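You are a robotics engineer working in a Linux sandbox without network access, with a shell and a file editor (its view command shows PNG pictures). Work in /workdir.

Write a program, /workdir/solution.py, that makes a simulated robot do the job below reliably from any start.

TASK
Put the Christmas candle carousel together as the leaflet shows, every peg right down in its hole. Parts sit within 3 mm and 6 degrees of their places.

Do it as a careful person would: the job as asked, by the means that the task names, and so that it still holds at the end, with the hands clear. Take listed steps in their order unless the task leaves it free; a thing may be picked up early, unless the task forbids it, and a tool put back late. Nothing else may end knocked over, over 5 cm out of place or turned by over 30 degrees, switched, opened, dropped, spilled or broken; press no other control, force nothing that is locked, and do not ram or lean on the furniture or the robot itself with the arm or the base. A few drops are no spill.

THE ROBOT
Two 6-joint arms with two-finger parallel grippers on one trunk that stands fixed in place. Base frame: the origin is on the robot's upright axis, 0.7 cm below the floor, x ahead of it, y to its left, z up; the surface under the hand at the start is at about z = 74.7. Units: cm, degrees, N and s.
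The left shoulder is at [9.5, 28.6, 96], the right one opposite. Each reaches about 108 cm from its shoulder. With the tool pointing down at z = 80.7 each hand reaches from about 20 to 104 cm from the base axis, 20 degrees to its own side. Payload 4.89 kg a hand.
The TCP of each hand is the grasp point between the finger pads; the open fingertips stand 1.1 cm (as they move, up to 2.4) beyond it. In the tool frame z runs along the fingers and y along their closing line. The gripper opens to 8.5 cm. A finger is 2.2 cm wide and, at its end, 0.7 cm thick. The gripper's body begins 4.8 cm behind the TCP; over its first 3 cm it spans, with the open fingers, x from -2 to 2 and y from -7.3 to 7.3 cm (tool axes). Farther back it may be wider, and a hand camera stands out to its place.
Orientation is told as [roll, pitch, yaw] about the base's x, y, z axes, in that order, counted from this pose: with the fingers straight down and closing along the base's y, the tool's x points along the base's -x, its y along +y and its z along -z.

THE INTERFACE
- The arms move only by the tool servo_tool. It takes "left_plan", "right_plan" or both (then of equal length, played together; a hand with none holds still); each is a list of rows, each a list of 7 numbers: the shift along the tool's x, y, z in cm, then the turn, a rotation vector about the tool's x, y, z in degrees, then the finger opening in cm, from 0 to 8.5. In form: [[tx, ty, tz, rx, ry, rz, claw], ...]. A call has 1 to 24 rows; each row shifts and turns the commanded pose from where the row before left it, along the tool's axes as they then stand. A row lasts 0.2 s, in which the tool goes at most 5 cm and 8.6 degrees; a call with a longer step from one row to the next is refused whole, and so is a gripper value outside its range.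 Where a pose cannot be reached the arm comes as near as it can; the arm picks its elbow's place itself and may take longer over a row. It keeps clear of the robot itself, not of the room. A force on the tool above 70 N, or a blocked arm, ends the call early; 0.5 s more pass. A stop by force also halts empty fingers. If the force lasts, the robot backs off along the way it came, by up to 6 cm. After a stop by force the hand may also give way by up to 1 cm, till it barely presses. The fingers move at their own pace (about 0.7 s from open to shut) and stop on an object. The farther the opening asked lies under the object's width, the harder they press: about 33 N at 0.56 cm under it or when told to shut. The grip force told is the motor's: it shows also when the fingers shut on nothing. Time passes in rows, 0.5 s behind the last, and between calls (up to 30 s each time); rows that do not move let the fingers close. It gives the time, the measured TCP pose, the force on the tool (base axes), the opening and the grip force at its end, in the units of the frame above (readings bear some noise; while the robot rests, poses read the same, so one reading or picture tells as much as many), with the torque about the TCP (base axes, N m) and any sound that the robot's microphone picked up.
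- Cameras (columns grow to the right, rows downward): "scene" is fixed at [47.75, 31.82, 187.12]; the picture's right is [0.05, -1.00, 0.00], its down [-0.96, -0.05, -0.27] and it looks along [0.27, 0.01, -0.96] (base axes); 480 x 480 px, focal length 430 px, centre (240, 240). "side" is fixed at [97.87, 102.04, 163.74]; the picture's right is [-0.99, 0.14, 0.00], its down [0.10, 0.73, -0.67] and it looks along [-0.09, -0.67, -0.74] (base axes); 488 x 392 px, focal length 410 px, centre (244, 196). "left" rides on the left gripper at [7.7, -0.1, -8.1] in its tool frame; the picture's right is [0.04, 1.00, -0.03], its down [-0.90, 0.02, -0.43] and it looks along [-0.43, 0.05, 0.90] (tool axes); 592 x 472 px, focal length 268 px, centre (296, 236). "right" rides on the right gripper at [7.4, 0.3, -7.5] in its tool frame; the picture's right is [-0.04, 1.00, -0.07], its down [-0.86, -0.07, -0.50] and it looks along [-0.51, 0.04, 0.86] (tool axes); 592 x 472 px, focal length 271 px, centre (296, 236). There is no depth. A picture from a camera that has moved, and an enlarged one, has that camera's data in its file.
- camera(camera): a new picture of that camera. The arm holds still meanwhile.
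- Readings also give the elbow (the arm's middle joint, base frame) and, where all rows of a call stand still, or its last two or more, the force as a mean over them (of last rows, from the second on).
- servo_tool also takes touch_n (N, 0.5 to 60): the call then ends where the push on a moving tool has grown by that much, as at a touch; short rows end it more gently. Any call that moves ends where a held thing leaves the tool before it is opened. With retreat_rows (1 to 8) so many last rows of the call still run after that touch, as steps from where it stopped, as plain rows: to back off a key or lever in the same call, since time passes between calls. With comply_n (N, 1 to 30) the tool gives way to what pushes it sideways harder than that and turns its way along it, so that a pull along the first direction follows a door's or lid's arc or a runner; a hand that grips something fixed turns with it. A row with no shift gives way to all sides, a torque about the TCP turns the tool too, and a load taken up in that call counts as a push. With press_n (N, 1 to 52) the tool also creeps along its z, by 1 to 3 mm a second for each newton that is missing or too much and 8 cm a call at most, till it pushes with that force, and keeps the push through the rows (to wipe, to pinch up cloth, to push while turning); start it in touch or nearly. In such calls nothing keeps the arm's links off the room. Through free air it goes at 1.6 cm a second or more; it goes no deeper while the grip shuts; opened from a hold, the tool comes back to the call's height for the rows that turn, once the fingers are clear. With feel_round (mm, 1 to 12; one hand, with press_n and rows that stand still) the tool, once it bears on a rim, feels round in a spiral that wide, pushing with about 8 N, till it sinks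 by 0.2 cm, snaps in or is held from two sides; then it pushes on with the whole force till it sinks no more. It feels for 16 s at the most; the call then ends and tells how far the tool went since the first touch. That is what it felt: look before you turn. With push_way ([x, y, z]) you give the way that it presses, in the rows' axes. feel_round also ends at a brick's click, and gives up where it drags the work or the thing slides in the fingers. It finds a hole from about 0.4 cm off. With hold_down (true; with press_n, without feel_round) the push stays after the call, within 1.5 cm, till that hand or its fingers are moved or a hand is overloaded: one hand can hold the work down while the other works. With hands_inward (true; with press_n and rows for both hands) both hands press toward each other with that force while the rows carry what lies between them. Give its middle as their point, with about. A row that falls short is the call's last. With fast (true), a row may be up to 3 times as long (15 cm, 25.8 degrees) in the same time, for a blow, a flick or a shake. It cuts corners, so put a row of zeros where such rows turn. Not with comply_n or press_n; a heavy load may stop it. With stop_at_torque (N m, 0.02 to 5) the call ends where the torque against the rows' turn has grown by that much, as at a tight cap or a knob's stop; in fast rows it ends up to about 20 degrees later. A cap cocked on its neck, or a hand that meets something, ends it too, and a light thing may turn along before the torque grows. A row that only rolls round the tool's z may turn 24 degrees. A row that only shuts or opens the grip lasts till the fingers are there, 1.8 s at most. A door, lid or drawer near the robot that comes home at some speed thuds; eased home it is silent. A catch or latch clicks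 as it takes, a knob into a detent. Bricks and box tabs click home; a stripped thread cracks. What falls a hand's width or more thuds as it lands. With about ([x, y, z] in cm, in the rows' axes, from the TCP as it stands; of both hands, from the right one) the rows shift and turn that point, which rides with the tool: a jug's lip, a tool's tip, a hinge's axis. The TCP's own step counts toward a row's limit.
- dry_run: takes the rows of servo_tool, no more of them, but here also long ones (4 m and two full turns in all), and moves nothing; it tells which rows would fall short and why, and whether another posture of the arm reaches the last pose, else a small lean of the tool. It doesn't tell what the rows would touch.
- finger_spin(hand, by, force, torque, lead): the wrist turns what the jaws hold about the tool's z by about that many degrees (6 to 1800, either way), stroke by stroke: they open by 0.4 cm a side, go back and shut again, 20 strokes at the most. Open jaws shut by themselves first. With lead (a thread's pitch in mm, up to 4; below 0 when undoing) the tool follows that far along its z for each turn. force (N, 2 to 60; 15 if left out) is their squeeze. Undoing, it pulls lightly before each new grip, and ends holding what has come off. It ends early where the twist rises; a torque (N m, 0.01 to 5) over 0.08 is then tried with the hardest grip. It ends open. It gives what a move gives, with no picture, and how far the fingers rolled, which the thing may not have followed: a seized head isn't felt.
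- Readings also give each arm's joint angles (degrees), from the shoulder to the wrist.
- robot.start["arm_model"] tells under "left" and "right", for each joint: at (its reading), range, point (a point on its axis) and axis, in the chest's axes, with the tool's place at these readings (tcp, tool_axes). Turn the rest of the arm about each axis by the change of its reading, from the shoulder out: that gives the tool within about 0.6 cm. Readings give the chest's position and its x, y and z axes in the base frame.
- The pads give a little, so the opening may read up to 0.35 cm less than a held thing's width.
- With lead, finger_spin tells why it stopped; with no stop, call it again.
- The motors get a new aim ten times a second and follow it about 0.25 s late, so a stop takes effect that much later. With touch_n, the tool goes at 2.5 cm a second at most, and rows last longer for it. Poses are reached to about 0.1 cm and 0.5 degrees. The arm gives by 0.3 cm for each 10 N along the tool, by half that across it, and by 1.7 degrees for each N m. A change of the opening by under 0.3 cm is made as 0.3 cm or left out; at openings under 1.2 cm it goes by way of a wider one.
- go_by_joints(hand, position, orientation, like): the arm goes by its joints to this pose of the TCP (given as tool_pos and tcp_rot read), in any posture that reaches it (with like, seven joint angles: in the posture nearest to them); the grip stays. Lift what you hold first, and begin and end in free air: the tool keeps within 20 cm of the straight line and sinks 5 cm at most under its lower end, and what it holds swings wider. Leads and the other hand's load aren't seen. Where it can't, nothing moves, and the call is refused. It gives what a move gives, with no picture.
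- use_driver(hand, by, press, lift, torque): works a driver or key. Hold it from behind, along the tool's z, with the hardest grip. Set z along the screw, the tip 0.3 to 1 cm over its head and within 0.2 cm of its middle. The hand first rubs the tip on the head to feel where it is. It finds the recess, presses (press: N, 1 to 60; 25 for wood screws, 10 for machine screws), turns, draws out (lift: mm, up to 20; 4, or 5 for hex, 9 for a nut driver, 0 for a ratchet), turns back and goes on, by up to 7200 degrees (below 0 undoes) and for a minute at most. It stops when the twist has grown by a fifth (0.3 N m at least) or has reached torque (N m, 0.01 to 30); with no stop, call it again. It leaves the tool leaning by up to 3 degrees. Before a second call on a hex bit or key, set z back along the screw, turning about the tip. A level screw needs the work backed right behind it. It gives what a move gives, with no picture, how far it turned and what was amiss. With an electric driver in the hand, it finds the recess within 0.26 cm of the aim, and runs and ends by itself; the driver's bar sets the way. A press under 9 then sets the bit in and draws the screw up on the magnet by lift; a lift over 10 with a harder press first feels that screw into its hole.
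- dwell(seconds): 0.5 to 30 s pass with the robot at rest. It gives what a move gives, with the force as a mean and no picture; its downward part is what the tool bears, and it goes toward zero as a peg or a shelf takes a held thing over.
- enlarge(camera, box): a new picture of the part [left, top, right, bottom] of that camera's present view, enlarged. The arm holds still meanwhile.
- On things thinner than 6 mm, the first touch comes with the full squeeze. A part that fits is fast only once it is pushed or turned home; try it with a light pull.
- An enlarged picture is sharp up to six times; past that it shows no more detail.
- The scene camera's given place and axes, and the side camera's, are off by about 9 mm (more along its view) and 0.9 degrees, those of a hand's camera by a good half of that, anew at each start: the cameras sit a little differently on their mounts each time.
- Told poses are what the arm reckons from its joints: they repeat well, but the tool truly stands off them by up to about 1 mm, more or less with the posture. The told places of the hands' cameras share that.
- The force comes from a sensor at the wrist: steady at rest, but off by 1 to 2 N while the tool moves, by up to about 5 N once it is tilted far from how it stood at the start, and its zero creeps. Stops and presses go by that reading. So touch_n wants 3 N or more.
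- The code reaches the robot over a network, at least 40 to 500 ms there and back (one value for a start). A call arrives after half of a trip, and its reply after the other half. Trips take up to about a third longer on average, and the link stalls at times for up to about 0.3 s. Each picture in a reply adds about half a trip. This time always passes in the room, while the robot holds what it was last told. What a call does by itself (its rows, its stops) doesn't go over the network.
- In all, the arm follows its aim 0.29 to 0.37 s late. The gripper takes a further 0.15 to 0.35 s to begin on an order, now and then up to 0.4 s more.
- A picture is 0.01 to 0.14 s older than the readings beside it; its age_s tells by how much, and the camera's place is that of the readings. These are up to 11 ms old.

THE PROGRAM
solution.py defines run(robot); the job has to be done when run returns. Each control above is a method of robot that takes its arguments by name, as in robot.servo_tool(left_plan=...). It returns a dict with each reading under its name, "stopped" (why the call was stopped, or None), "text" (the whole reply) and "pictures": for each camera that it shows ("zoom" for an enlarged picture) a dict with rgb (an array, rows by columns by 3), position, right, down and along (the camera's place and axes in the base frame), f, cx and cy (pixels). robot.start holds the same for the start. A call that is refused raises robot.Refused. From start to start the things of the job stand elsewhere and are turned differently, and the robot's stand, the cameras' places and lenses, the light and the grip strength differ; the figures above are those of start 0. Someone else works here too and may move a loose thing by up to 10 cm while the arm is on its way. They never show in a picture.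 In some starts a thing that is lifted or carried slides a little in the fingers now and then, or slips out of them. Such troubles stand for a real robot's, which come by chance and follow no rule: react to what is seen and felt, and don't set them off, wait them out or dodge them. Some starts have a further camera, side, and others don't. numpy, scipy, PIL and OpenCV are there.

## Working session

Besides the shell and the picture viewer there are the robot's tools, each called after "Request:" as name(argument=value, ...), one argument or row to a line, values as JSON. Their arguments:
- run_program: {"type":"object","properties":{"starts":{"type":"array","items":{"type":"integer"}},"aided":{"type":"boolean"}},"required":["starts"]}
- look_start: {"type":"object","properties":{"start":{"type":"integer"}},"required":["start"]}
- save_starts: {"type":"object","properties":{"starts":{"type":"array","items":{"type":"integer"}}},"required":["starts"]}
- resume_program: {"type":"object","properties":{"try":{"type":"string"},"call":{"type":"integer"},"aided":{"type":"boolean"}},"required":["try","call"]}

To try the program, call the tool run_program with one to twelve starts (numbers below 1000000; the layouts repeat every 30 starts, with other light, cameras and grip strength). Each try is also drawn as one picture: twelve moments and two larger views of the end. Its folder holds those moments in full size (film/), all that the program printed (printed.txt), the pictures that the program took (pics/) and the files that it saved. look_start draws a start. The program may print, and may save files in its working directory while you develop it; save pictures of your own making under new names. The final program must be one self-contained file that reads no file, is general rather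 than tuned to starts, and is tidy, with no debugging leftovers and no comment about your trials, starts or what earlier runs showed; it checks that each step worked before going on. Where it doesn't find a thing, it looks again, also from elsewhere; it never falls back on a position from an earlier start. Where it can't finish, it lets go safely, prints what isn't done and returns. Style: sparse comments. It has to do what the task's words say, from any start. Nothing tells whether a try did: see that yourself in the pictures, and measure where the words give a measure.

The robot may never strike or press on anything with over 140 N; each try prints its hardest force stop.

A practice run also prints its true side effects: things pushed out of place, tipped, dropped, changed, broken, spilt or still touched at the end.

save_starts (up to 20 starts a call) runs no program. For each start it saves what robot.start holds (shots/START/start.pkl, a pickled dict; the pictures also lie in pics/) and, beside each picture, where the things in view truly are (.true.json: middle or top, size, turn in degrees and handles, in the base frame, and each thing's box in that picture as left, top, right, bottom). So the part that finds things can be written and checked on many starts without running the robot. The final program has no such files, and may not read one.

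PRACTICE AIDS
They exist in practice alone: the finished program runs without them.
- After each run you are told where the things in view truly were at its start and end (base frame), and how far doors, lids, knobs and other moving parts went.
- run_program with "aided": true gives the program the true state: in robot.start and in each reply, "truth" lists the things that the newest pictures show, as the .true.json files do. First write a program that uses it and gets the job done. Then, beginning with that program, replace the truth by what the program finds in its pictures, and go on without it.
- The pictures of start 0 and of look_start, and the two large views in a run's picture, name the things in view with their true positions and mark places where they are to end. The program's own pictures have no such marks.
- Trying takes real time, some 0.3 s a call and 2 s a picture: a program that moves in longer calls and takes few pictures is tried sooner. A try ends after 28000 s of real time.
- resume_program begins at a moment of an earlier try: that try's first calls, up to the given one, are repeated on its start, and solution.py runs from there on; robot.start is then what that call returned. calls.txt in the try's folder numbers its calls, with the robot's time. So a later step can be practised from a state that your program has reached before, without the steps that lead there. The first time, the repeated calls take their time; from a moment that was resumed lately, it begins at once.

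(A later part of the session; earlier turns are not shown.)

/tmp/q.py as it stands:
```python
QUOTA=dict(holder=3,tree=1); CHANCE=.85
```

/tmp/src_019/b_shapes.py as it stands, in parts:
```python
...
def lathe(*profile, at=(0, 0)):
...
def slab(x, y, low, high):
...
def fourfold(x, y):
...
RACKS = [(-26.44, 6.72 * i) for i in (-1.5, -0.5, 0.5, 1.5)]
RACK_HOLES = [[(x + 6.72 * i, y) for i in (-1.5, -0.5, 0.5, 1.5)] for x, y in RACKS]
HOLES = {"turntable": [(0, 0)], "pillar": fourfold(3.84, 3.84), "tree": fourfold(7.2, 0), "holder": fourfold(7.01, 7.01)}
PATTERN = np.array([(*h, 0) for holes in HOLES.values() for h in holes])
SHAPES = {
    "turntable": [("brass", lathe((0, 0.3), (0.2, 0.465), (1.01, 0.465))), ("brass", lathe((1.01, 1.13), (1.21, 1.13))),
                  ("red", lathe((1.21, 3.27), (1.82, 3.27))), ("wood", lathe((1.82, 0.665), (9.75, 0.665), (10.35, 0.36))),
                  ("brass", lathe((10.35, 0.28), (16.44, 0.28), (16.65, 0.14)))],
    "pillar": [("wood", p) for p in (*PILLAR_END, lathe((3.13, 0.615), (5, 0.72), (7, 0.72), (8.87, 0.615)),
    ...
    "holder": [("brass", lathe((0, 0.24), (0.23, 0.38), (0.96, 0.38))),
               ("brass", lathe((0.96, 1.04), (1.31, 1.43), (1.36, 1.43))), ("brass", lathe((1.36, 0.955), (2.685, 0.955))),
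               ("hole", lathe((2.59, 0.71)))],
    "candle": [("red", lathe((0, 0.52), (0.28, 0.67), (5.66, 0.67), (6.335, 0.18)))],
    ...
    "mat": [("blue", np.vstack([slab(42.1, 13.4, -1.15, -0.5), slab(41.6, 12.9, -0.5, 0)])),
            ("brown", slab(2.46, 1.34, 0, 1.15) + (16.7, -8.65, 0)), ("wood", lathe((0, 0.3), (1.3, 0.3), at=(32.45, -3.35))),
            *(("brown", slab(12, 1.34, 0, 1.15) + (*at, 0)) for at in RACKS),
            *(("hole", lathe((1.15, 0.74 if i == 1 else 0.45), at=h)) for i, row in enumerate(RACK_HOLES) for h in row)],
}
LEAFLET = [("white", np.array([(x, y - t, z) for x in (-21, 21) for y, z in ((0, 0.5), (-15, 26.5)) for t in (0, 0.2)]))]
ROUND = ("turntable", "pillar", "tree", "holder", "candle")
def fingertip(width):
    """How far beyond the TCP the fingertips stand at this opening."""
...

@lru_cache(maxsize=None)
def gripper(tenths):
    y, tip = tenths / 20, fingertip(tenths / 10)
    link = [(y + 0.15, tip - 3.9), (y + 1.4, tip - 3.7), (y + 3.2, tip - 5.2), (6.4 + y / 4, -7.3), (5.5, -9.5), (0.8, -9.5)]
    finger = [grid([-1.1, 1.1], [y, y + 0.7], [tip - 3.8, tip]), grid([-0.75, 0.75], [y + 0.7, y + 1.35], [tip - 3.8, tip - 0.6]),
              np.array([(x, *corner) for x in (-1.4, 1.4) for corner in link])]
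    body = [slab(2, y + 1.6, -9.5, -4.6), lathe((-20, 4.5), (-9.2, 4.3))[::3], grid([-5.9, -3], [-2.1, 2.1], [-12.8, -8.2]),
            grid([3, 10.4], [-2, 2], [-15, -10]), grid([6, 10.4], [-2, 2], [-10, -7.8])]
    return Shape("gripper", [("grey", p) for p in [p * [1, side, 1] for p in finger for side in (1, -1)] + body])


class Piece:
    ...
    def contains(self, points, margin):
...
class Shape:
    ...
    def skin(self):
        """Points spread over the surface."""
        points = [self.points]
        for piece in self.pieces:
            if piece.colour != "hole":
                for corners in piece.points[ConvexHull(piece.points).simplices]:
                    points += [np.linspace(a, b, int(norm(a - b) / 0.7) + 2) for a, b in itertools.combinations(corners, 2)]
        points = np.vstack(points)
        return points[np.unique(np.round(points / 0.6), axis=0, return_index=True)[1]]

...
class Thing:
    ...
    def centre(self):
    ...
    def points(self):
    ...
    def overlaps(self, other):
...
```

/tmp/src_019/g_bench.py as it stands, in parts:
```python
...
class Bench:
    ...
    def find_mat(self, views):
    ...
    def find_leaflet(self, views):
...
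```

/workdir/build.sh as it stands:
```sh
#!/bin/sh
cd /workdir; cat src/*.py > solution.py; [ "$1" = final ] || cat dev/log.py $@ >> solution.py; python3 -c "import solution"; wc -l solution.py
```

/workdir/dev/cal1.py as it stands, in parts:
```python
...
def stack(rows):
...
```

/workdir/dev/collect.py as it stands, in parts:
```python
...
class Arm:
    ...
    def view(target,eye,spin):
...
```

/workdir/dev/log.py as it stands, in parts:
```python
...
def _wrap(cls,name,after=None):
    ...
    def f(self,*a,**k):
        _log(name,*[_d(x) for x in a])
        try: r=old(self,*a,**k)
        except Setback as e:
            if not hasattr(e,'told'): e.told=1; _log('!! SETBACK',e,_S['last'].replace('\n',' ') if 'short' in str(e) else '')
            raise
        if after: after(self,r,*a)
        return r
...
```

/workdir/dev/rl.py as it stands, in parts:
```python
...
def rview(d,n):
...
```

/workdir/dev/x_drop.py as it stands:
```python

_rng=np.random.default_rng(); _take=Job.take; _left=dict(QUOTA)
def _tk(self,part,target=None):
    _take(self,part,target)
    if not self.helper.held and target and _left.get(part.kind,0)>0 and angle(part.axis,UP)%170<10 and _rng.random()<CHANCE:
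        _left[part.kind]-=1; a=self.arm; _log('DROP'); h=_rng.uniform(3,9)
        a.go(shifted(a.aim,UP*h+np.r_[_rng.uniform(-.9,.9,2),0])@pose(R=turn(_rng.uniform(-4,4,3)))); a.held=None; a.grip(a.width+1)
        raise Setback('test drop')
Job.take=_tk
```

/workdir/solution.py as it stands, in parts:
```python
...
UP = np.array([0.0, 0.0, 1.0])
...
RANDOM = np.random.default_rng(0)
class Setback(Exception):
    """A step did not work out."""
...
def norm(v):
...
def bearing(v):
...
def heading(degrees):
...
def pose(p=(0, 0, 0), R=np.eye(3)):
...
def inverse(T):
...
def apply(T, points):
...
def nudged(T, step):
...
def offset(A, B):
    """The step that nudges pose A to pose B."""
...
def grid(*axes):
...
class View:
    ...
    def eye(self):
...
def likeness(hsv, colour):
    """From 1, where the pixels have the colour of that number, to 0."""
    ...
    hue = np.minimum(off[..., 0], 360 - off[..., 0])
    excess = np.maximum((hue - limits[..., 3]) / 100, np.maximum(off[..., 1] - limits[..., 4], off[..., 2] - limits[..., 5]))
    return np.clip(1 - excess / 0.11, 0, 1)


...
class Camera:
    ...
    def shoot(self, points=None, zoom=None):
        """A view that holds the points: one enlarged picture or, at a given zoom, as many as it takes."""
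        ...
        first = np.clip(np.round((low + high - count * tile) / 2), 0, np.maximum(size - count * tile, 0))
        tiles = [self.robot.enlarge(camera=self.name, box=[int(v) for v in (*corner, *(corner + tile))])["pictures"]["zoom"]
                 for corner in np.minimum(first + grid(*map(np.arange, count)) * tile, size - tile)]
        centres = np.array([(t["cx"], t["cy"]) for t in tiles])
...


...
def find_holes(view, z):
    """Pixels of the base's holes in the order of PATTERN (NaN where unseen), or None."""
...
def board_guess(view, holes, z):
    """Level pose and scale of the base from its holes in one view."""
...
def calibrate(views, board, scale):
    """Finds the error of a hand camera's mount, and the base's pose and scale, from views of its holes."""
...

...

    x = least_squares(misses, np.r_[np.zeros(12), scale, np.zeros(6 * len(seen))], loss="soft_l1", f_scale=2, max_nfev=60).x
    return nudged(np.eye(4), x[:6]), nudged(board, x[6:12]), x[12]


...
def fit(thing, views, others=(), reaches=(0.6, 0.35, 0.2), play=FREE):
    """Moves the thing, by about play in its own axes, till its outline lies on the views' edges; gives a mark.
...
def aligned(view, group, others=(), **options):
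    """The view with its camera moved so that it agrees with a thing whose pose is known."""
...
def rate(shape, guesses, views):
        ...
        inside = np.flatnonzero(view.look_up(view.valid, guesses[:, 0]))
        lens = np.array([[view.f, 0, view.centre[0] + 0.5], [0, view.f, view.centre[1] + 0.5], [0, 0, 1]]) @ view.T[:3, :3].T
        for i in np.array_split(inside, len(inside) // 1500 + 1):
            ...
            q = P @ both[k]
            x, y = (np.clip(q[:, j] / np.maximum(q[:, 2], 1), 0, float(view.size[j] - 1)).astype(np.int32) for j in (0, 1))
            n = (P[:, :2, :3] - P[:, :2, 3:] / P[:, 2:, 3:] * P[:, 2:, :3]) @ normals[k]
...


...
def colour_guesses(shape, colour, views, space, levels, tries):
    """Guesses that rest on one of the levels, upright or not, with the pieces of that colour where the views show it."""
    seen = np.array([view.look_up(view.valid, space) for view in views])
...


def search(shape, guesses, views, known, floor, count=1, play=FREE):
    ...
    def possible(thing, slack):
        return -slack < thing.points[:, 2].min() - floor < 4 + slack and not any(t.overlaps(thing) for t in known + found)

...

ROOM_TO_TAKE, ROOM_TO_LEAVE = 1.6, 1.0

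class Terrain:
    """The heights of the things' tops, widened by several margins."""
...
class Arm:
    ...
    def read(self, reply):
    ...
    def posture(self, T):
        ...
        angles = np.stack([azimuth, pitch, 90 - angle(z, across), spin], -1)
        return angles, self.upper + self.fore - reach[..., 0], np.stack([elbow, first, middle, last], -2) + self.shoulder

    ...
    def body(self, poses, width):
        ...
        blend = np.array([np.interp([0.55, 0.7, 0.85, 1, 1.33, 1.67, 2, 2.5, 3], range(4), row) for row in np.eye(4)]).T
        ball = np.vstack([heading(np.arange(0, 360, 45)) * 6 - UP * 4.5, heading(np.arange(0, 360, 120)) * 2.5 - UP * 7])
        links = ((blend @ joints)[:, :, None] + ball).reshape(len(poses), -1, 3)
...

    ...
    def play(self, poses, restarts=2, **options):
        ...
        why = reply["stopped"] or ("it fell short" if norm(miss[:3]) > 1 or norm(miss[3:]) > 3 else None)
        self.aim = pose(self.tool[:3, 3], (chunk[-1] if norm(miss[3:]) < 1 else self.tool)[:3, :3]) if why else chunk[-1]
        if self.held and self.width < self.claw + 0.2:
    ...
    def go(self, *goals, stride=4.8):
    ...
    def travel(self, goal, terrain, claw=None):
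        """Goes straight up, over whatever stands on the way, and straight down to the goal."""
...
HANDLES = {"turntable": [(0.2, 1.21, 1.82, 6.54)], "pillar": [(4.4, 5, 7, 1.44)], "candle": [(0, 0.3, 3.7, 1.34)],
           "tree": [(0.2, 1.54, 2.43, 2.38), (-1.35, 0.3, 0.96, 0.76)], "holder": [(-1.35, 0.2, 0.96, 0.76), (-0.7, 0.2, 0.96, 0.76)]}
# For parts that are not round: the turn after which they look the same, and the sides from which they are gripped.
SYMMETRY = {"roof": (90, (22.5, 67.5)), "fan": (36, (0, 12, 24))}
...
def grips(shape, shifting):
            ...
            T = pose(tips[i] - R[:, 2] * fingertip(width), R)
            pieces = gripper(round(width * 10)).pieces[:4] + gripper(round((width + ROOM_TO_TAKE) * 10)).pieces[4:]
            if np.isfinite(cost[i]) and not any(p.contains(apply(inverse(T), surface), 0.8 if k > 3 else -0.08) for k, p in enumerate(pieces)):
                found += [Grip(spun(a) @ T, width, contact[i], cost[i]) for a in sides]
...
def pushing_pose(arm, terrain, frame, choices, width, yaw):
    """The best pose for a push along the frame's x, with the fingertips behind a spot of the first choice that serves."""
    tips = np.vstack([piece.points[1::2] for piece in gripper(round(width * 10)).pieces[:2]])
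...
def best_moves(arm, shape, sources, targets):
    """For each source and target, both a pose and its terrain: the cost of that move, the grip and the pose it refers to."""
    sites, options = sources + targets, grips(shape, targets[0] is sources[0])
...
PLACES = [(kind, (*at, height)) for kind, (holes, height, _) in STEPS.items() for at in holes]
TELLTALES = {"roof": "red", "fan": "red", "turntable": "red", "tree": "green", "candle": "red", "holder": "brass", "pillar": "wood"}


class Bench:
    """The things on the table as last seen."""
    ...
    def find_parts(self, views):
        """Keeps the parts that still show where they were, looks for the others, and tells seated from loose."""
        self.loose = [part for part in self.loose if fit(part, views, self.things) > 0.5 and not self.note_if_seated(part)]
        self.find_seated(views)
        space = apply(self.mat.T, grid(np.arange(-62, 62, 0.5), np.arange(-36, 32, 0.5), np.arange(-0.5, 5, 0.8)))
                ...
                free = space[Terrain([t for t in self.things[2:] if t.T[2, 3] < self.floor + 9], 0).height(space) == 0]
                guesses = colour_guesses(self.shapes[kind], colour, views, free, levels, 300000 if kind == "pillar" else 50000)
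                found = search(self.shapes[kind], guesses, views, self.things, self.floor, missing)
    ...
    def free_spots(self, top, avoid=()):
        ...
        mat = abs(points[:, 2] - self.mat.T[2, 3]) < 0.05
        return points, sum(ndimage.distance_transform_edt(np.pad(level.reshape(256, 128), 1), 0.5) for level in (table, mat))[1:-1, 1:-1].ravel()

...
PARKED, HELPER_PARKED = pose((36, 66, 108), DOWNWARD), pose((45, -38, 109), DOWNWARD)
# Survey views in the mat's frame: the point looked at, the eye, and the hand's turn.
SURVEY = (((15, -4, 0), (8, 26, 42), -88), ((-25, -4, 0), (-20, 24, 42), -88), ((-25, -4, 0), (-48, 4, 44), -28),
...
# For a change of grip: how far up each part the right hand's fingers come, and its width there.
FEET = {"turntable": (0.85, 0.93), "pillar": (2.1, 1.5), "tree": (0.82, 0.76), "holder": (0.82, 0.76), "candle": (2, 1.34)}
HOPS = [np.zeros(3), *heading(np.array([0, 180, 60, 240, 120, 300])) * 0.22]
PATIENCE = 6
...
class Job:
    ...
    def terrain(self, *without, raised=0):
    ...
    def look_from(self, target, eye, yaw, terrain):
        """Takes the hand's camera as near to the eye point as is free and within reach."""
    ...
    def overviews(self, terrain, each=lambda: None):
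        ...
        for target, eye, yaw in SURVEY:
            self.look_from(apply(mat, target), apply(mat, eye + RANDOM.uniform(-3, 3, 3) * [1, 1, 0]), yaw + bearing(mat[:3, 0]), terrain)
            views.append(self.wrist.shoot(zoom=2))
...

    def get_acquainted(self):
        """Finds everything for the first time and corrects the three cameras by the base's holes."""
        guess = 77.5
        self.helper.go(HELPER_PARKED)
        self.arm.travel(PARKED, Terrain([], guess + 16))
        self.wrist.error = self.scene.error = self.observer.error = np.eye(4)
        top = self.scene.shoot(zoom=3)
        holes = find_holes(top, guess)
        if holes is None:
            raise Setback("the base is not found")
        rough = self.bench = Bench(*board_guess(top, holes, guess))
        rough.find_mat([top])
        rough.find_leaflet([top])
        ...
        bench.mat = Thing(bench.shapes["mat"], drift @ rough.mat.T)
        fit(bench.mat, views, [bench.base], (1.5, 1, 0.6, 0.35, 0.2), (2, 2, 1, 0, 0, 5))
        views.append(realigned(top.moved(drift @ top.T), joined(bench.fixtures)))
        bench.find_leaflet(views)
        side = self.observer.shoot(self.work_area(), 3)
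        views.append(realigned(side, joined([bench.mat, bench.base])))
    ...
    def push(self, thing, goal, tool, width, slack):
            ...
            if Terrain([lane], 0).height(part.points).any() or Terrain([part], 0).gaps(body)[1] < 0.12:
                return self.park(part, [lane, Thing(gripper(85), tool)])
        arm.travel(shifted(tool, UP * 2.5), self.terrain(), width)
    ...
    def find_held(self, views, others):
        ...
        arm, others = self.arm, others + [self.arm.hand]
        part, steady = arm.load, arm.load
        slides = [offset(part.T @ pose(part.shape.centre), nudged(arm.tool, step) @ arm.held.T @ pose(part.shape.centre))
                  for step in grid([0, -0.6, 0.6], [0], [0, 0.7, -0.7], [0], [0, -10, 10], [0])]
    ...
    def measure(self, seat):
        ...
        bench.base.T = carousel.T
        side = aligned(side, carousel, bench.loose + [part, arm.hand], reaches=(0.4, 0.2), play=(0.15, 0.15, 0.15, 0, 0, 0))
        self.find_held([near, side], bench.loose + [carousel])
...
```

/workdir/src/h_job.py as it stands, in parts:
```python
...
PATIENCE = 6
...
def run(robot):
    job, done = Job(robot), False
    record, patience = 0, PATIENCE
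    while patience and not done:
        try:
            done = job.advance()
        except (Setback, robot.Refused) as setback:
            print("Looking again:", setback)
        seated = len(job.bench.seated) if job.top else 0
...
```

```bash
cd /workdir && cp -r src /tmp/src_023 && python3 - <<'E'
import sys,re,glob; sys.path.insert(0,'dev'); from ed import sub
sub('b','''HOLES = {"turntable": [(0, 0)], "pillar": fourfold(3.84, 3.84), "tree": fourfold(7.2, 0), "holder": fourfold(7.01, 7.01)}''',
'''HOLES = {"turntable": [(0, 0)], "pillar": fourfold(3.84, 3.84),
         "tree": fourfold(7.2, 0), "holder": fourfold(7.01, 7.01)}''')
sub('b','''(1.82, 3.27))), ("wood"''','''(1.82, 3.27))),
                  ("wood"''')
sub('b','''(1.36, 1.43))), ("brass", lathe((1.36, 0.955), (2.685, 0.955))),
               ("hole"''','''(1.36, 1.43))),
               ("brass", lathe((1.36, 0.955), (2.685, 0.955))), ("hole"''')
sub('b','''(16.7, -8.65, 0)), ("wood"''','''(16.7, -8.65, 0)),
            ("wood"''')
sub('b','''RACK_HOLES = [[(x + 6.72 * i, y) for i in (-1.5, -0.5, 0.5, 1.5)] for x, y in RACKS]''',
'''RACK_HOLES = [lathe((1.15, radius), at=(x + 6.72 * i, y))
              for (x, y), radius in zip(RACKS, (0.45, 0.74, 0.45, 0.45)) for i in (-1.5, -0.5, 0.5, 1.5)]''')
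sub('b','''*(("hole", lathe((1.15, 0.74 if i == 1 else 0.45), at=h)) for i, row in enumerate(RACK_HOLES) for h in row)],''','''*(("hole", hole) for hole in RACK_HOLES)],''')
sub('b','''LEAFLET = [("white", np.array([(x, y - t, z) for x in (-21, 21) for y, z in ((0, 0.5), (-15, 26.5)) for t in (0, 0.2)]))]''',
'''LEAFLET = [("white", np.vstack([grid([-21, 21], [y, y - 0.2], [z]) for y, z in ((0, 0.5), (-15, 26.5))]))]''')
s=open('src/b_shapes.py').read(); a=s.index('@lru_cache(maxsize=None)\ndef gripper'); b=s.index('    return Shape("gripper"')
s=s[:a]+'''def gripper(width):
    return gripper_opened(round(width * 10))


@lru_cache(maxsize=None)
def gripper_opened(millimetres):
    y, tip = millimetres / 20, fingertip(millimetres / 10)
    link = [(y + 0.15, tip - 3.9), (y + 1.4, tip - 3.7), (y + 3.2, tip - 5.2),
            (6.4 + y / 4, -7.3), (5.5, -9.5), (0.8, -9.5)]
    finger = [grid([-1.1, 1.1], [y, y + 0.7], [tip - 3.8, tip]),
              grid([-0.75, 0.75], [y + 0.7, y + 1.35], [tip - 3.8, tip - 0.6]),
              np.array([(x, *corner) for x in (-1.4, 1.4) for corner in link])]
    body = [slab(2, y + 1.6, -9.5, -4.6), lathe((-20, 4.5), (-9.2, 4.3))[::3],
            grid([-5.9, -3], [-2.1, 2.1], [-12.8, -8.2]),
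            grid([3, 10.4], [-2, 2], [-15, -10]), grid([6, 10.4], [-2, 2], [-10, -7.8])]
'''+s[b:]; open('src/b_shapes.py','w').write(s)
sub('b','''                    points += [np.linspace(a, b, int(norm(a - b) / 0.7) + 2) for a, b in itertools.combinations(corners, 2)]''',
'''                    sides = itertools.combinations(corners, 2)
                    points += [np.linspace(a, b, int(norm(a - b) / 0.7) + 2) for a, b in sides]''')
sub('c','''    excess = np.maximum((hue - limits[..., 3]) / 100, np.maximum(off[..., 1] - limits[..., 4], off[..., 2] - limits[..., 5]))
    return np.clip(1 - excess / 0.11, 0, 1)''','''    excess = np.maximum(off[..., 1] - limits[..., 4], off[..., 2] - limits[..., 5])
    return np.clip(1 - np.maximum((hue - limits[..., 3]) / 100, excess) / 0.11, 0, 1)''')
sub('c','''        tiles = [self.robot.enlarge(camera=self.name, box=[int(v) for v in (*corner, *(corner + tile))])["pictures"]["zoom"]
                 for corner in np.minimum(first + grid(*map(np.arange, count)) * tile, size - tile)]''',
'''        starts = np.minimum(first + grid(*map(np.arange, count)) * tile, size - tile)
        tiles = [self.robot.enlarge(camera=self.name, box=box)["pictures"]["zoom"]
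                 for box in np.c_[starts, starts + tile].astype(int).tolist()]''')
sub('c','''    x = least_squares(misses, np.r_[np.zeros(12), scale, np.zeros(6 * len(seen))], loss="soft_l1", f_scale=2, max_nfev=60).x''',
'''    start = np.r_[np.zeros(12), scale, np.zeros(6 * len(seen))]
    x = least_squares(misses, start, loss="soft_l1", f_scale=2, max_nfev=60).x''')
sub('d','''        lens = np.array([[view.f, 0, view.centre[0] + 0.5], [0, view.f, view.centre[1] + 0.5], [0, 0, 1]]) @ view.T[:3, :3].T''',
'''        cx, cy = view.centre + 0.5
        lens = np.array([[view.f, 0, cx], [0, view.f, cy], [0, 0, 1]]) @ view.T[:3, :3].T''')
sub('d','''            x, y = (np.clip(q[:, j] / np.maximum(q[:, 2], 1), 0, float(view.size[j] - 1)).astype(np.int32) for j in (0, 1))''',
'''            depth = np.maximum(q[:, 2], 1)
            x, y = (np.clip(q[:, j] / depth, 0, float(view.size[j] - 1)).astype(np.int32) for j in (0, 1))''')
sub('d','''"""Guesses that rest on one of the levels, upright or not, with the pieces of that colour where the views show it."""''','''"""Guesses that rest on one of the levels, with the pieces of that colour where the views show it."""''')
sub('d','''        return -slack < thing.points[:, 2].min() - floor < 4 + slack and not any(t.overlaps(thing) for t in known + found)''',
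'''        grounded = -slack < thing.points[:, 2].min() - floor < 4 + slack
        return grounded and not any(t.overlaps(thing) for t in known + found)''')
sub('e','''        return angles, self.upper + self.fore - reach[..., 0], np.stack([elbow, first, middle, last], -2) + self.shoulder''',
'''        joints = np.stack([elbow, first, middle, last], -2) + self.shoulder
        return angles, self.upper + self.fore - reach[..., 0], joints''')
sub('e','''        ball = np.vstack([heading(np.arange(0, 360, 45)) * 6 - UP * 4.5, heading(np.arange(0, 360, 120)) * 2.5 - UP * 7])''',
'''        ball = np.vstack([lathe((-4.5, 6))[::3], lathe((-7, 2.5))[::8]])''')
sub('e','''        self.aim = pose(self.tool[:3, 3], (chunk[-1] if norm(miss[3:]) < 1 else self.tool)[:3, :3]) if why else chunk[-1]''',
'''        self.aim = chunk[-1]
        if why:
            self.aim = pose(self.tool[:3, 3], (self.aim if norm(miss[3:]) < 1 else self.tool)[:3, :3])''')
sub('f','''(-1.35, 0.3, 0.96, 0.76)], "holder"''','''(-1.35, 0.3, 0.96, 0.76)],
           "holder"''')
sub('f','''            if np.isfinite(cost[i]) and not any(p.contains(apply(inverse(T), surface), 0.8 if k > 3 else -0.08) for k, p in enumerate(pieces)):''',
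'''            clashes = (p.contains(apply(inverse(T), surface), 0.8 if k > 3 else -0.08) for k, p in enumerate(pieces))
            if np.isfinite(cost[i]) and not any(clashes):''')
sub('f','''with the fingertips behind a spot of the first choice that serves."""''','''with the fingertips at the first choice of spots that serves."""''')
sub('f','''"""The best pose for a push along''','''"""The best pose to push along''')
sub('f','''both a pose and its terrain: the cost of that move, the grip and the pose it refers to."""''','''each a pose and its terrain: the move's cost, its grip and the gripped pose."""''')
sub('g','''"tree": "green", "candle"''','''"tree": "green",
             "candle"''')
sub('g','''        self.loose = [part for part in self.loose if fit(part''','''        self.loose = [part for part in self.loose
                      if fit(part''')
sub('g','''                guesses = colour_guesses(self.shapes[kind], colour, views, free, levels, 300000 if kind == "pillar" else 50000)''',
'''                tries = 300000 if kind == "pillar" else 50000
                guesses = colour_guesses(self.shapes[kind], colour, views, free, levels, tries)''')
sub('g','''        return points, sum(ndimage.distance_transform_edt(np.pad(level.reshape(256, 128), 1), 0.5) for level in (table, mat))[1:-1, 1:-1].ravel()''',
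'''        room = sum(ndimage.distance_transform_edt(np.pad(level.reshape(256, 128), 1), 0.5) for level in (table, mat))
        return points, room[1:-1, 1:-1].ravel()''')
sub('h','''"tree": (0.82, 0.76), "holder"''','''"tree": (0.82, 0.76),
        "holder"''')
sub('h','''            self.look_from(apply(mat, target), apply(mat, eye + RANDOM.uniform(-3, 3, 3) * [1, 1, 0]), yaw + bearing(mat[:3, 0]), terrain)''',
'''            eye = eye + RANDOM.uniform(-3, 3, 3) * [1, 1, 0]
            self.look_from(apply(mat, target), apply(mat, eye), yaw + bearing(mat[:3, 0]), terrain)''')
sub('h','''        part, steady = arm.load, arm.load
        slides = [offset(part.T @ pose(part.shape.centre), nudged(arm.tool, step) @ arm.held.T @ pose(part.shape.centre))''',
'''        part, steady, middle = arm.load, arm.load, pose(arm.held.shape.centre)
        slides = [offset(part.T @ middle, nudged(arm.tool, step) @ arm.held.T @ middle)''')
sub('h','''        side = aligned(side, carousel, bench.loose + [part, arm.hand], reaches=(0.4, 0.2), play=(0.15, 0.15, 0.15, 0, 0, 0))''',
'''        others = bench.loose + [part, arm.hand]
        side = aligned(side, carousel, others, reaches=(0.4, 0.2), play=(0.15, 0.15, 0.15, 0, 0, 0))''')
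for f in glob.glob('src/[e-h]*.py'):
    s=open(f).read()
    s=s.replace('gripper(round((width + ROOM_TO_TAKE) * 10))','gripper(width + ROOM_TO_TAKE)').replace('gripper(85)','gripper(8.5)')
    s=re.sub(r'gripper\(round\(([\w.]+) \* 10\)\)',r'gripper(\1)',s)
    s=re.sub(r'(?<![\d.])8\.5(?!\d)','WIDE_OPEN',s)
    open(f,'w').write(s)
sub('e','ROOM_TO_TAKE, ROOM_TO_LEAVE = 1.6, 1.0','WIDE_OPEN, ROOM_TO_TAKE, ROOM_TO_LEAVE = 8.5, 1.6, 1.0')
E
./build.sh final; awk 'length>120' solution.py; grep -n "gripper(\|WIDE_OPEN" solution.py | cut -c1-150
```

```text
1680 solution.py
        costs = best_moves(self.arm, bench.shapes[kind], [(p.T, self.terrain(p)) for p in parts] + station, targets + station)[0]
176:def gripper(width):
714:WIDE_OPEN, ROOM_TO_TAKE, ROOM_TO_LEAVE = 8.5, 1.6, 1.0
768:        self.aim, self.claw = self.tool, WIDE_OPEN
786:        return Thing(gripper(self.width), self.tool)
823:        return np.concatenate([placed(poses, gripper(width).skin), links], 1)
909:            self.grip(min(max(width, self.width) + ROOM_TO_LEAVE, WIDE_OPEN))
915:        self.grip(min(self.width + ROOM_TO_LEAVE, WIDE_OPEN))
957:            pieces = gripper(width).pieces[:4] + gripper(width + ROOM_TO_TAKE).pieces[4:]
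1005:    tips = np.vstack([piece.points[1::2] for piece in gripper(width).pieces[:2]])
1238:            elif terrain.gaps(self.arm.body(goal[None], WIDE_OPEN))[0, -1] < 2:
1241:                return self.arm.travel(goal, terrain, WIDE_OPEN)
1345:        hover = min(part.points[:, 2].max() - apply(goal, gripper(grip.width).points)[:, 2].min(), 5) + 1
1413:                return self.park(part, [lane, Thing(gripper(WIDE_OPEN), tool)])
1463:        return place, Thing(gripper(width + ROOM_TO_TAKE), place @ pose(UP * (reach - fingertip(width) - back)))
1612:            tool = pushing_pose(arm, fixed, side, spots, WIDE_OPEN, 0)
1622:        fingers = apply(inverse(side) @ tool, gripper(WIDE_OPEN).skin)
1624:        self.push(base, there @ inverse(side) @ base.T, tool, WIDE_OPEN, slack)
```

```bash
cd /workdir && grep -h "get_acquainted mat" runs/01[5-9]*/log.txt runs/02*/log.txt | grep -o "sup [0-9.]*" | sort | uniq -c | head -4; cd dev; cat > t13.py <<'E'
from rl import *
import solution as S
ls=S.least_squares; last={}
def f(*a,**k): r=ls(*a,**k); last['r']=r; return r
S.least_squares=f
for d in sorted(glob.glob('/workdir/runs/01[7-9]_start*')+glob.glob('/workdir/runs/02[013]_start*')):
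    try:
        V=[rview(d,n) for n in range(1,16)]
    except Exception as e: continue
    r=V[3][1]; cu=[V[i][0] for i in (2,4,6,8,10,11,12,13,14)]
    e,b,s=S.calibrate(cu,dict(r['things'])['base'],r['scale']); R=last['r']; n=(len(R.x)-13)//6; m=abs(R.fun[:-6*n-6])
    print(d[-12:],n,np.percentile(m,[50,75,90,100]).round(1),np.percentile(abs(R.fun),90).round(1),offset(np.eye(4),e).round(2))
E
python3 t13.py
```

```text
      1 sup 0.40
      1 sup 0.52
      1 sup 0.53
      1 sup 0.54
017_start151 9 [ 0.2  0.4  0.5 15. ] 0.5 [-0.25 -0.2   0.92 -0.21 -0.76  0.03]
017_start153 9 [0.2 0.3 0.5 0.7] 0.5 [ 0.22 -0.21 -1.06 -0.03  0.11  0.2 ]
017_start155 9 [0.2 0.3 0.4 0.6] 0.4 [-0.    0.07 -0.63  0.38  0.19  0.07]
017_start156 9 [ 0.2  0.3  0.4 26.1] 0.4 [ 0.45 -0.4  -0.36 -0.01  0.19  0.24]
017_start170 8 [0.2 0.4 0.6 0.8] 0.6 [ 0.3   0.23 -0.03 -0.36  0.19 -0.03]
018_start157 9 [0.2 0.3 0.4 0.6] 0.4 [ 0.41  0.12 -0.44 -0.   -0.45 -0.05]
018_start158 8 [0.2 0.3 0.5 0.7] 0.5 [ 0.49 -0.   -0.53 -0.54  0.23  0.46]
018_start162 9 [0.2 0.3 0.4 0.7] 0.4 [ 0.29  0.52 -0.71 -0.03 -0.28  0.53]
018_start164 9 [ 0.2  0.3  0.5 44.2] 1.0 [ 0.22  0.05 -0.82  0.72 -0.05  0.52]
018_start168 9 [0.2 0.3 0.4 0.7] 0.5 [ 0.45  0.27  0.35  0.29 -0.02 -0.32]
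018_start184 8 [0.2 0.3 0.4 0.7] 0.4 [-0.13 -0.27 -0.67  0.32  0.18 -0.14]
019_start171 9 [0.2 0.3 0.4 0.7] 0.4 [ 0.37  0.29 -0.57 -0.11 -0.49 -0.27]
019_start173 8 [0.2 0.3 0.4 0.9] 0.4 [ 0.67  0.12 -0.48  0.85 -0.    0.26]
019_start175 8 [ 0.2  0.3  0.5 24.1] 0.5 [ 0.44 -0.07  0.8  -0.02 -0.18  0.28]
019_start176 9 [0.2 0.4 0.5 4.8] 0.5 [ 0.17  0.02 -0.08 -0.03  0.2   0.12]
019_start177 9 [ 0.2  0.4  0.5 26. ] 0.5 [ 0.31  0.17 -0.56 -0.52  0.44  0.66]
019_start179 9 [ 0.2  0.3  0.4 22.7] 0.5 [-0.19 -0.46  1.11 -0.29 -0.45 -0.43]
020_start180 9 [0.2 0.3 0.4 0.7] 0.4 [ 0.45 -0.43 -0.19 -0.34  0.2   0.75]
020_start182 8 [0.2 0.4 0.6 0.8] 0.5 [ 0.32 -0.23  0.34 -0.09  0.28 -0.26]
020_start190 9 [0.2 0.3 0.4 0.6] 0.4 [ 0.41 -0.32  0.98  0.33  0.53 -0.11]
020_start196 8 [0.2 0.3 0.5 1. ] 0.5 [ 0.08  0.43  0.31 -0.08 -0.09 -0.46]
020_start202 9 [0.2 0.4 0.5 0.7] 0.5 [ 0.08 -0.31  0.37  0.09 -0.51 -0.02]
021_start181 9 [0.2 0.3 0.5 8.3] 0.5 [ 0.92 -0.45 -0.35  0.08  0.18 -0.27]
021_start187 9 [0.2 0.3 0.4 0.7] 0.4 [-0.1  -0.28 -0.16  0.26 -0.36  0.05]
021_start189 9 [ 0.2  0.3  0.5 12.1] 0.5 [ 0.16 -0.13  0.05  0.64  0.14 -0.03]
021_start198 9 [0.2 0.3 0.4 8.5] 0.4 [ 0.45 -0.82  0.11 -0.26  0.37 -0.48]
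021_start205 9 [0.2 0.3 0.4 0.8] 0.4 [ 0.51 -0.64 -0.26 -0.03  0.25 -0.22]
023_start183 9 [ 0.2  0.4  0.5 16. ] 0.5 [-0.22  0.52 -0.11 -0.18 -0.05  0.08]
023_start187 9 [0.2 0.3 0.4 0.6] 0.4 [-0.09 -0.27 -0.15  0.26 -0.37  0.07]
023_start198 9 [ 0.2  0.3  0.4 15.9] 0.4 [ 0.45 -0.82  0.13 -0.25  0.36 -0.46]
023_start205 9 [0.2 0.3 0.4 0.6] 0.4 [ 0.5  -0.64 -0.24 -0.03  0.26 -0.21]
```

```bash
cd /workdir && python3 - <<'E'
import sys,re,glob; sys.path.insert(0,'dev'); from ed import sub
sub('h','''        costs = best_moves(self.arm, bench.shapes[kind], [(p.T, self.terrain(p)) for p in parts] + station, targets + station)[0]''',
'''        sources = [(part.T, self.terrain(part)) for part in parts]
        costs = best_moves(self.arm, bench.shapes[kind], sources + station, targets + station)[0]''')
sub('h','''    def get_acquainted(self):
        """Finds everything for the first time and corrects the three cameras by the base's holes."""
        guess = 77.5
        self.helper.go(HELPER_PARKED)
        self.arm.travel(PARKED, Terrain([], guess + 16))
        self.wrist.error = self.scene.error = self.observer.error = np.eye(4)
        top = self.scene.shoot(zoom=3)
        holes = find_holes(top, guess)
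        if holes is None:
            raise Setback("the base is not found")
        rough = self.bench = Bench(*board_guess(top, holes, guess))
''','''    def search_views(self, top):
        yield top
        for target in grid([80, 60], [30, 0, 55], [ROUGH_HEIGHT]):
            self.look_from(target, target + RANDOM.uniform([-18, -8, 44], [-6, 8, 48]), 0, Terrain([], ROUGH_HEIGHT + 25))
            yield self.wrist.shoot(zoom=2)

    def spot_base(self, top):
        for view in self.search_views(top):
            holes = find_holes(view, ROUGH_HEIGHT)
            if holes is not None:
                return board_guess(view, holes, ROUGH_HEIGHT)
        raise Setback("the base is not found")

    def get_acquainted(self):
        """Finds everything for the first time and corrects the three cameras by the base's holes."""
        self.helper.go(HELPER_PARKED)
        self.arm.travel(PARKED, Terrain([], ROUGH_HEIGHT + 16))
        self.wrist.error = self.scene.error = self.observer.error = np.eye(4)
        top = self.scene.shoot(zoom=3)
        rough = self.bench = Bench(*self.spot_base(top))
''')
sub('h','''            self.look_from(target, target + RANDOM.uniform([-18, -8, 44], [-6, 8, 48]), 0, Terrain([], ROUGH_HEIGHT + 25))''','''            eye = target + RANDOM.uniform([-18, -8, 44], [-6, 8, 48])
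            self.look_from(target, eye, 0, Terrain([], ROUGH_HEIGHT + 25))''')
sub('h','''# Survey views in the mat''','''# About where a board on the table has its top; the cameras then measure it.
ROUGH_HEIGHT = 77.5
# Survey views in the mat''')
sub('h','''(2, 2, 1, 0, 0, 5))
''','''(2, 2, 1, 0, 0, 5))
        if bench.mat.support < 0.2:
            raise Setback("the cameras do not agree on the mat")
''')
E
./build.sh final; sed -n '/def search_views/,/def survey/p' solution.py; cat > dev/x_blind.py <<'E'

_sv=Job.search_views
Job.search_views=lambda s,top: itertools.islice(_sv(s,top),1,None)
E
grep -H "get_acquainted mat" runs/01[5-9]*/log.txt runs/02*/log.txt | grep "sup 0.4"
```

```text
1695 solution.py
    def search_views(self, top):
        yield top
        for target in grid([80, 60], [30, 0, 55], [ROUGH_HEIGHT]):
            eye = target + RANDOM.uniform([-18, -8, 44], [-6, 8, 48])
            self.look_from(target, eye, 0, Terrain([], ROUGH_HEIGHT + 25))
            yield self.wrist.shoot(zoom=2)

    def spot_base(self, top):
        for view in self.search_views(top):
            holes = find_holes(view, ROUGH_HEIGHT)
            if holes is not None:
                return board_guess(view, holes, ROUGH_HEIGHT)
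        raise Setback("the base is not found")

    def get_acquainted(self):
        """Finds everything for the first time and corrects the three cameras by the base's holes."""
        self.helper.go(HELPER_PARKED)
        self.arm.travel(PARKED, Terrain([], ROUGH_HEIGHT + 16))
        self.wrist.error = self.scene.error = self.observer.error = np.eye(4)
        top = self.scene.shoot(zoom=3)
        rough = self.bench = Bench(*self.spot_base(top))
        rough.find_mat([top])
        rough.find_leaflet([top])
        self.post_helper()
        above_all = self.terrain(raised=20 if rough.leaflet else 28)
        middle, close_ups = rough.base.T[:3, 3], []

        def close_up():
            close_ups.append(self.wrist.shoot(apply(rough.base.T, around(0, 10.5))))

        views = self.overviews(above_all, close_up)
        outward = bearing(middle - self.arm.shoulder)
        for way, distance, height, yaw in CIRCUIT:
            self.look_from(middle, middle + heading(outward + way) * distance + UP * height, outward + yaw, above_all)
            close_up()
        self.wrist.error, board, scale = calibrate(close_ups, rough.base.T, rough.scale)
        bench = self.bench = Bench(board, scale)
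        drift = levelled(board) @ inverse(rough.base.T)
        views = [view.moved(view.T @ self.wrist.error) for view in views]
        bench.mat = Thing(bench.shapes["mat"], drift @ rough.mat.T)
        fit(bench.mat, views, [bench.base], (1.5, 1, 0.6, 0.35, 0.2), (2, 2, 1, 0, 0, 5))
        if bench.mat.support < 0.2:
            raise Setback("the cameras do not agree on the mat")
        views.append(realigned(top.moved(drift @ top.T), joined(bench.fixtures)))
        bench.find_leaflet(views)
        side = self.observer.shoot(self.work_area(), 3)
        views.append(realigned(side, joined([bench.mat, bench.base])))
        bench.find_parts(views)
        everything = joined(bench.things)
        for camera, raw, view in ((self.scene, top, views[-2]), (self.observer, side, views[-1])):
            camera.error = inverse(raw.T) @ aligned(view, everything).T
        self.top = views[-2]

    def survey(self):
runs/018_start158/log.txt:[50 42 64]    fit get_acquainted mat [2, 4, 6, 8, 10] d [ 0.06  0.01 -0.37] [-0.  -0.  -0.1] sup 0.40 shown 3.94
```

```bash
cd /workdir && python3 - <<'E'
import sys,re,glob; sys.path.insert(0,'dev'); from ed import sub
sub('h','''    def spot_base(self, top):
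''','''    def rough_bench(self, top):
''')
sub('h','''                return board_guess(view, holes, ROUGH_HEIGHT)
''','''                bench = Bench(*board_guess(view, holes, ROUGH_HEIGHT))
                bench.find_mat([view])
                bench.find_leaflet([top])
                return bench
''')
sub('h','''        rough = self.bench = Bench(*self.spot_base(top))
        rough.find_mat([top])
        rough.find_leaflet([top])
''','''        rough = self.bench = self.rough_bench(top)
''')
sub('h','''    record, patience = 0, PATIENCE
''','''    record, patience = 0, PATIENCE
    troubles = Setback, robot.Refused, ValueError, cv2.error
''')
s=open('src/h_job.py').read().replace('except (Setback, robot.Refused) as setback','except troubles as trouble').replace(', setback)',', trouble)'); open('src/h_job.py','w').write(s)
E
grep -n "except" dev/log.py; sed -i 's/^        except Setback as e:/        except Exception as e:\n            if not isinstance(e,Setback): _log(_tb.format_exc())/' dev/log.py
echo "QUOTA=dict(holder=2,tree=1,fan=1); CHANCE=.7" > /tmp/q.py; ./build.sh /tmp/q.py dev/x_drop.py dev/x_blind.py
```

```text
31:        except Setback as e:
69:    except Exception: _log(_tb.format_exc()); print(_tb.format_exc()[-400:])
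1781 solution.py
```

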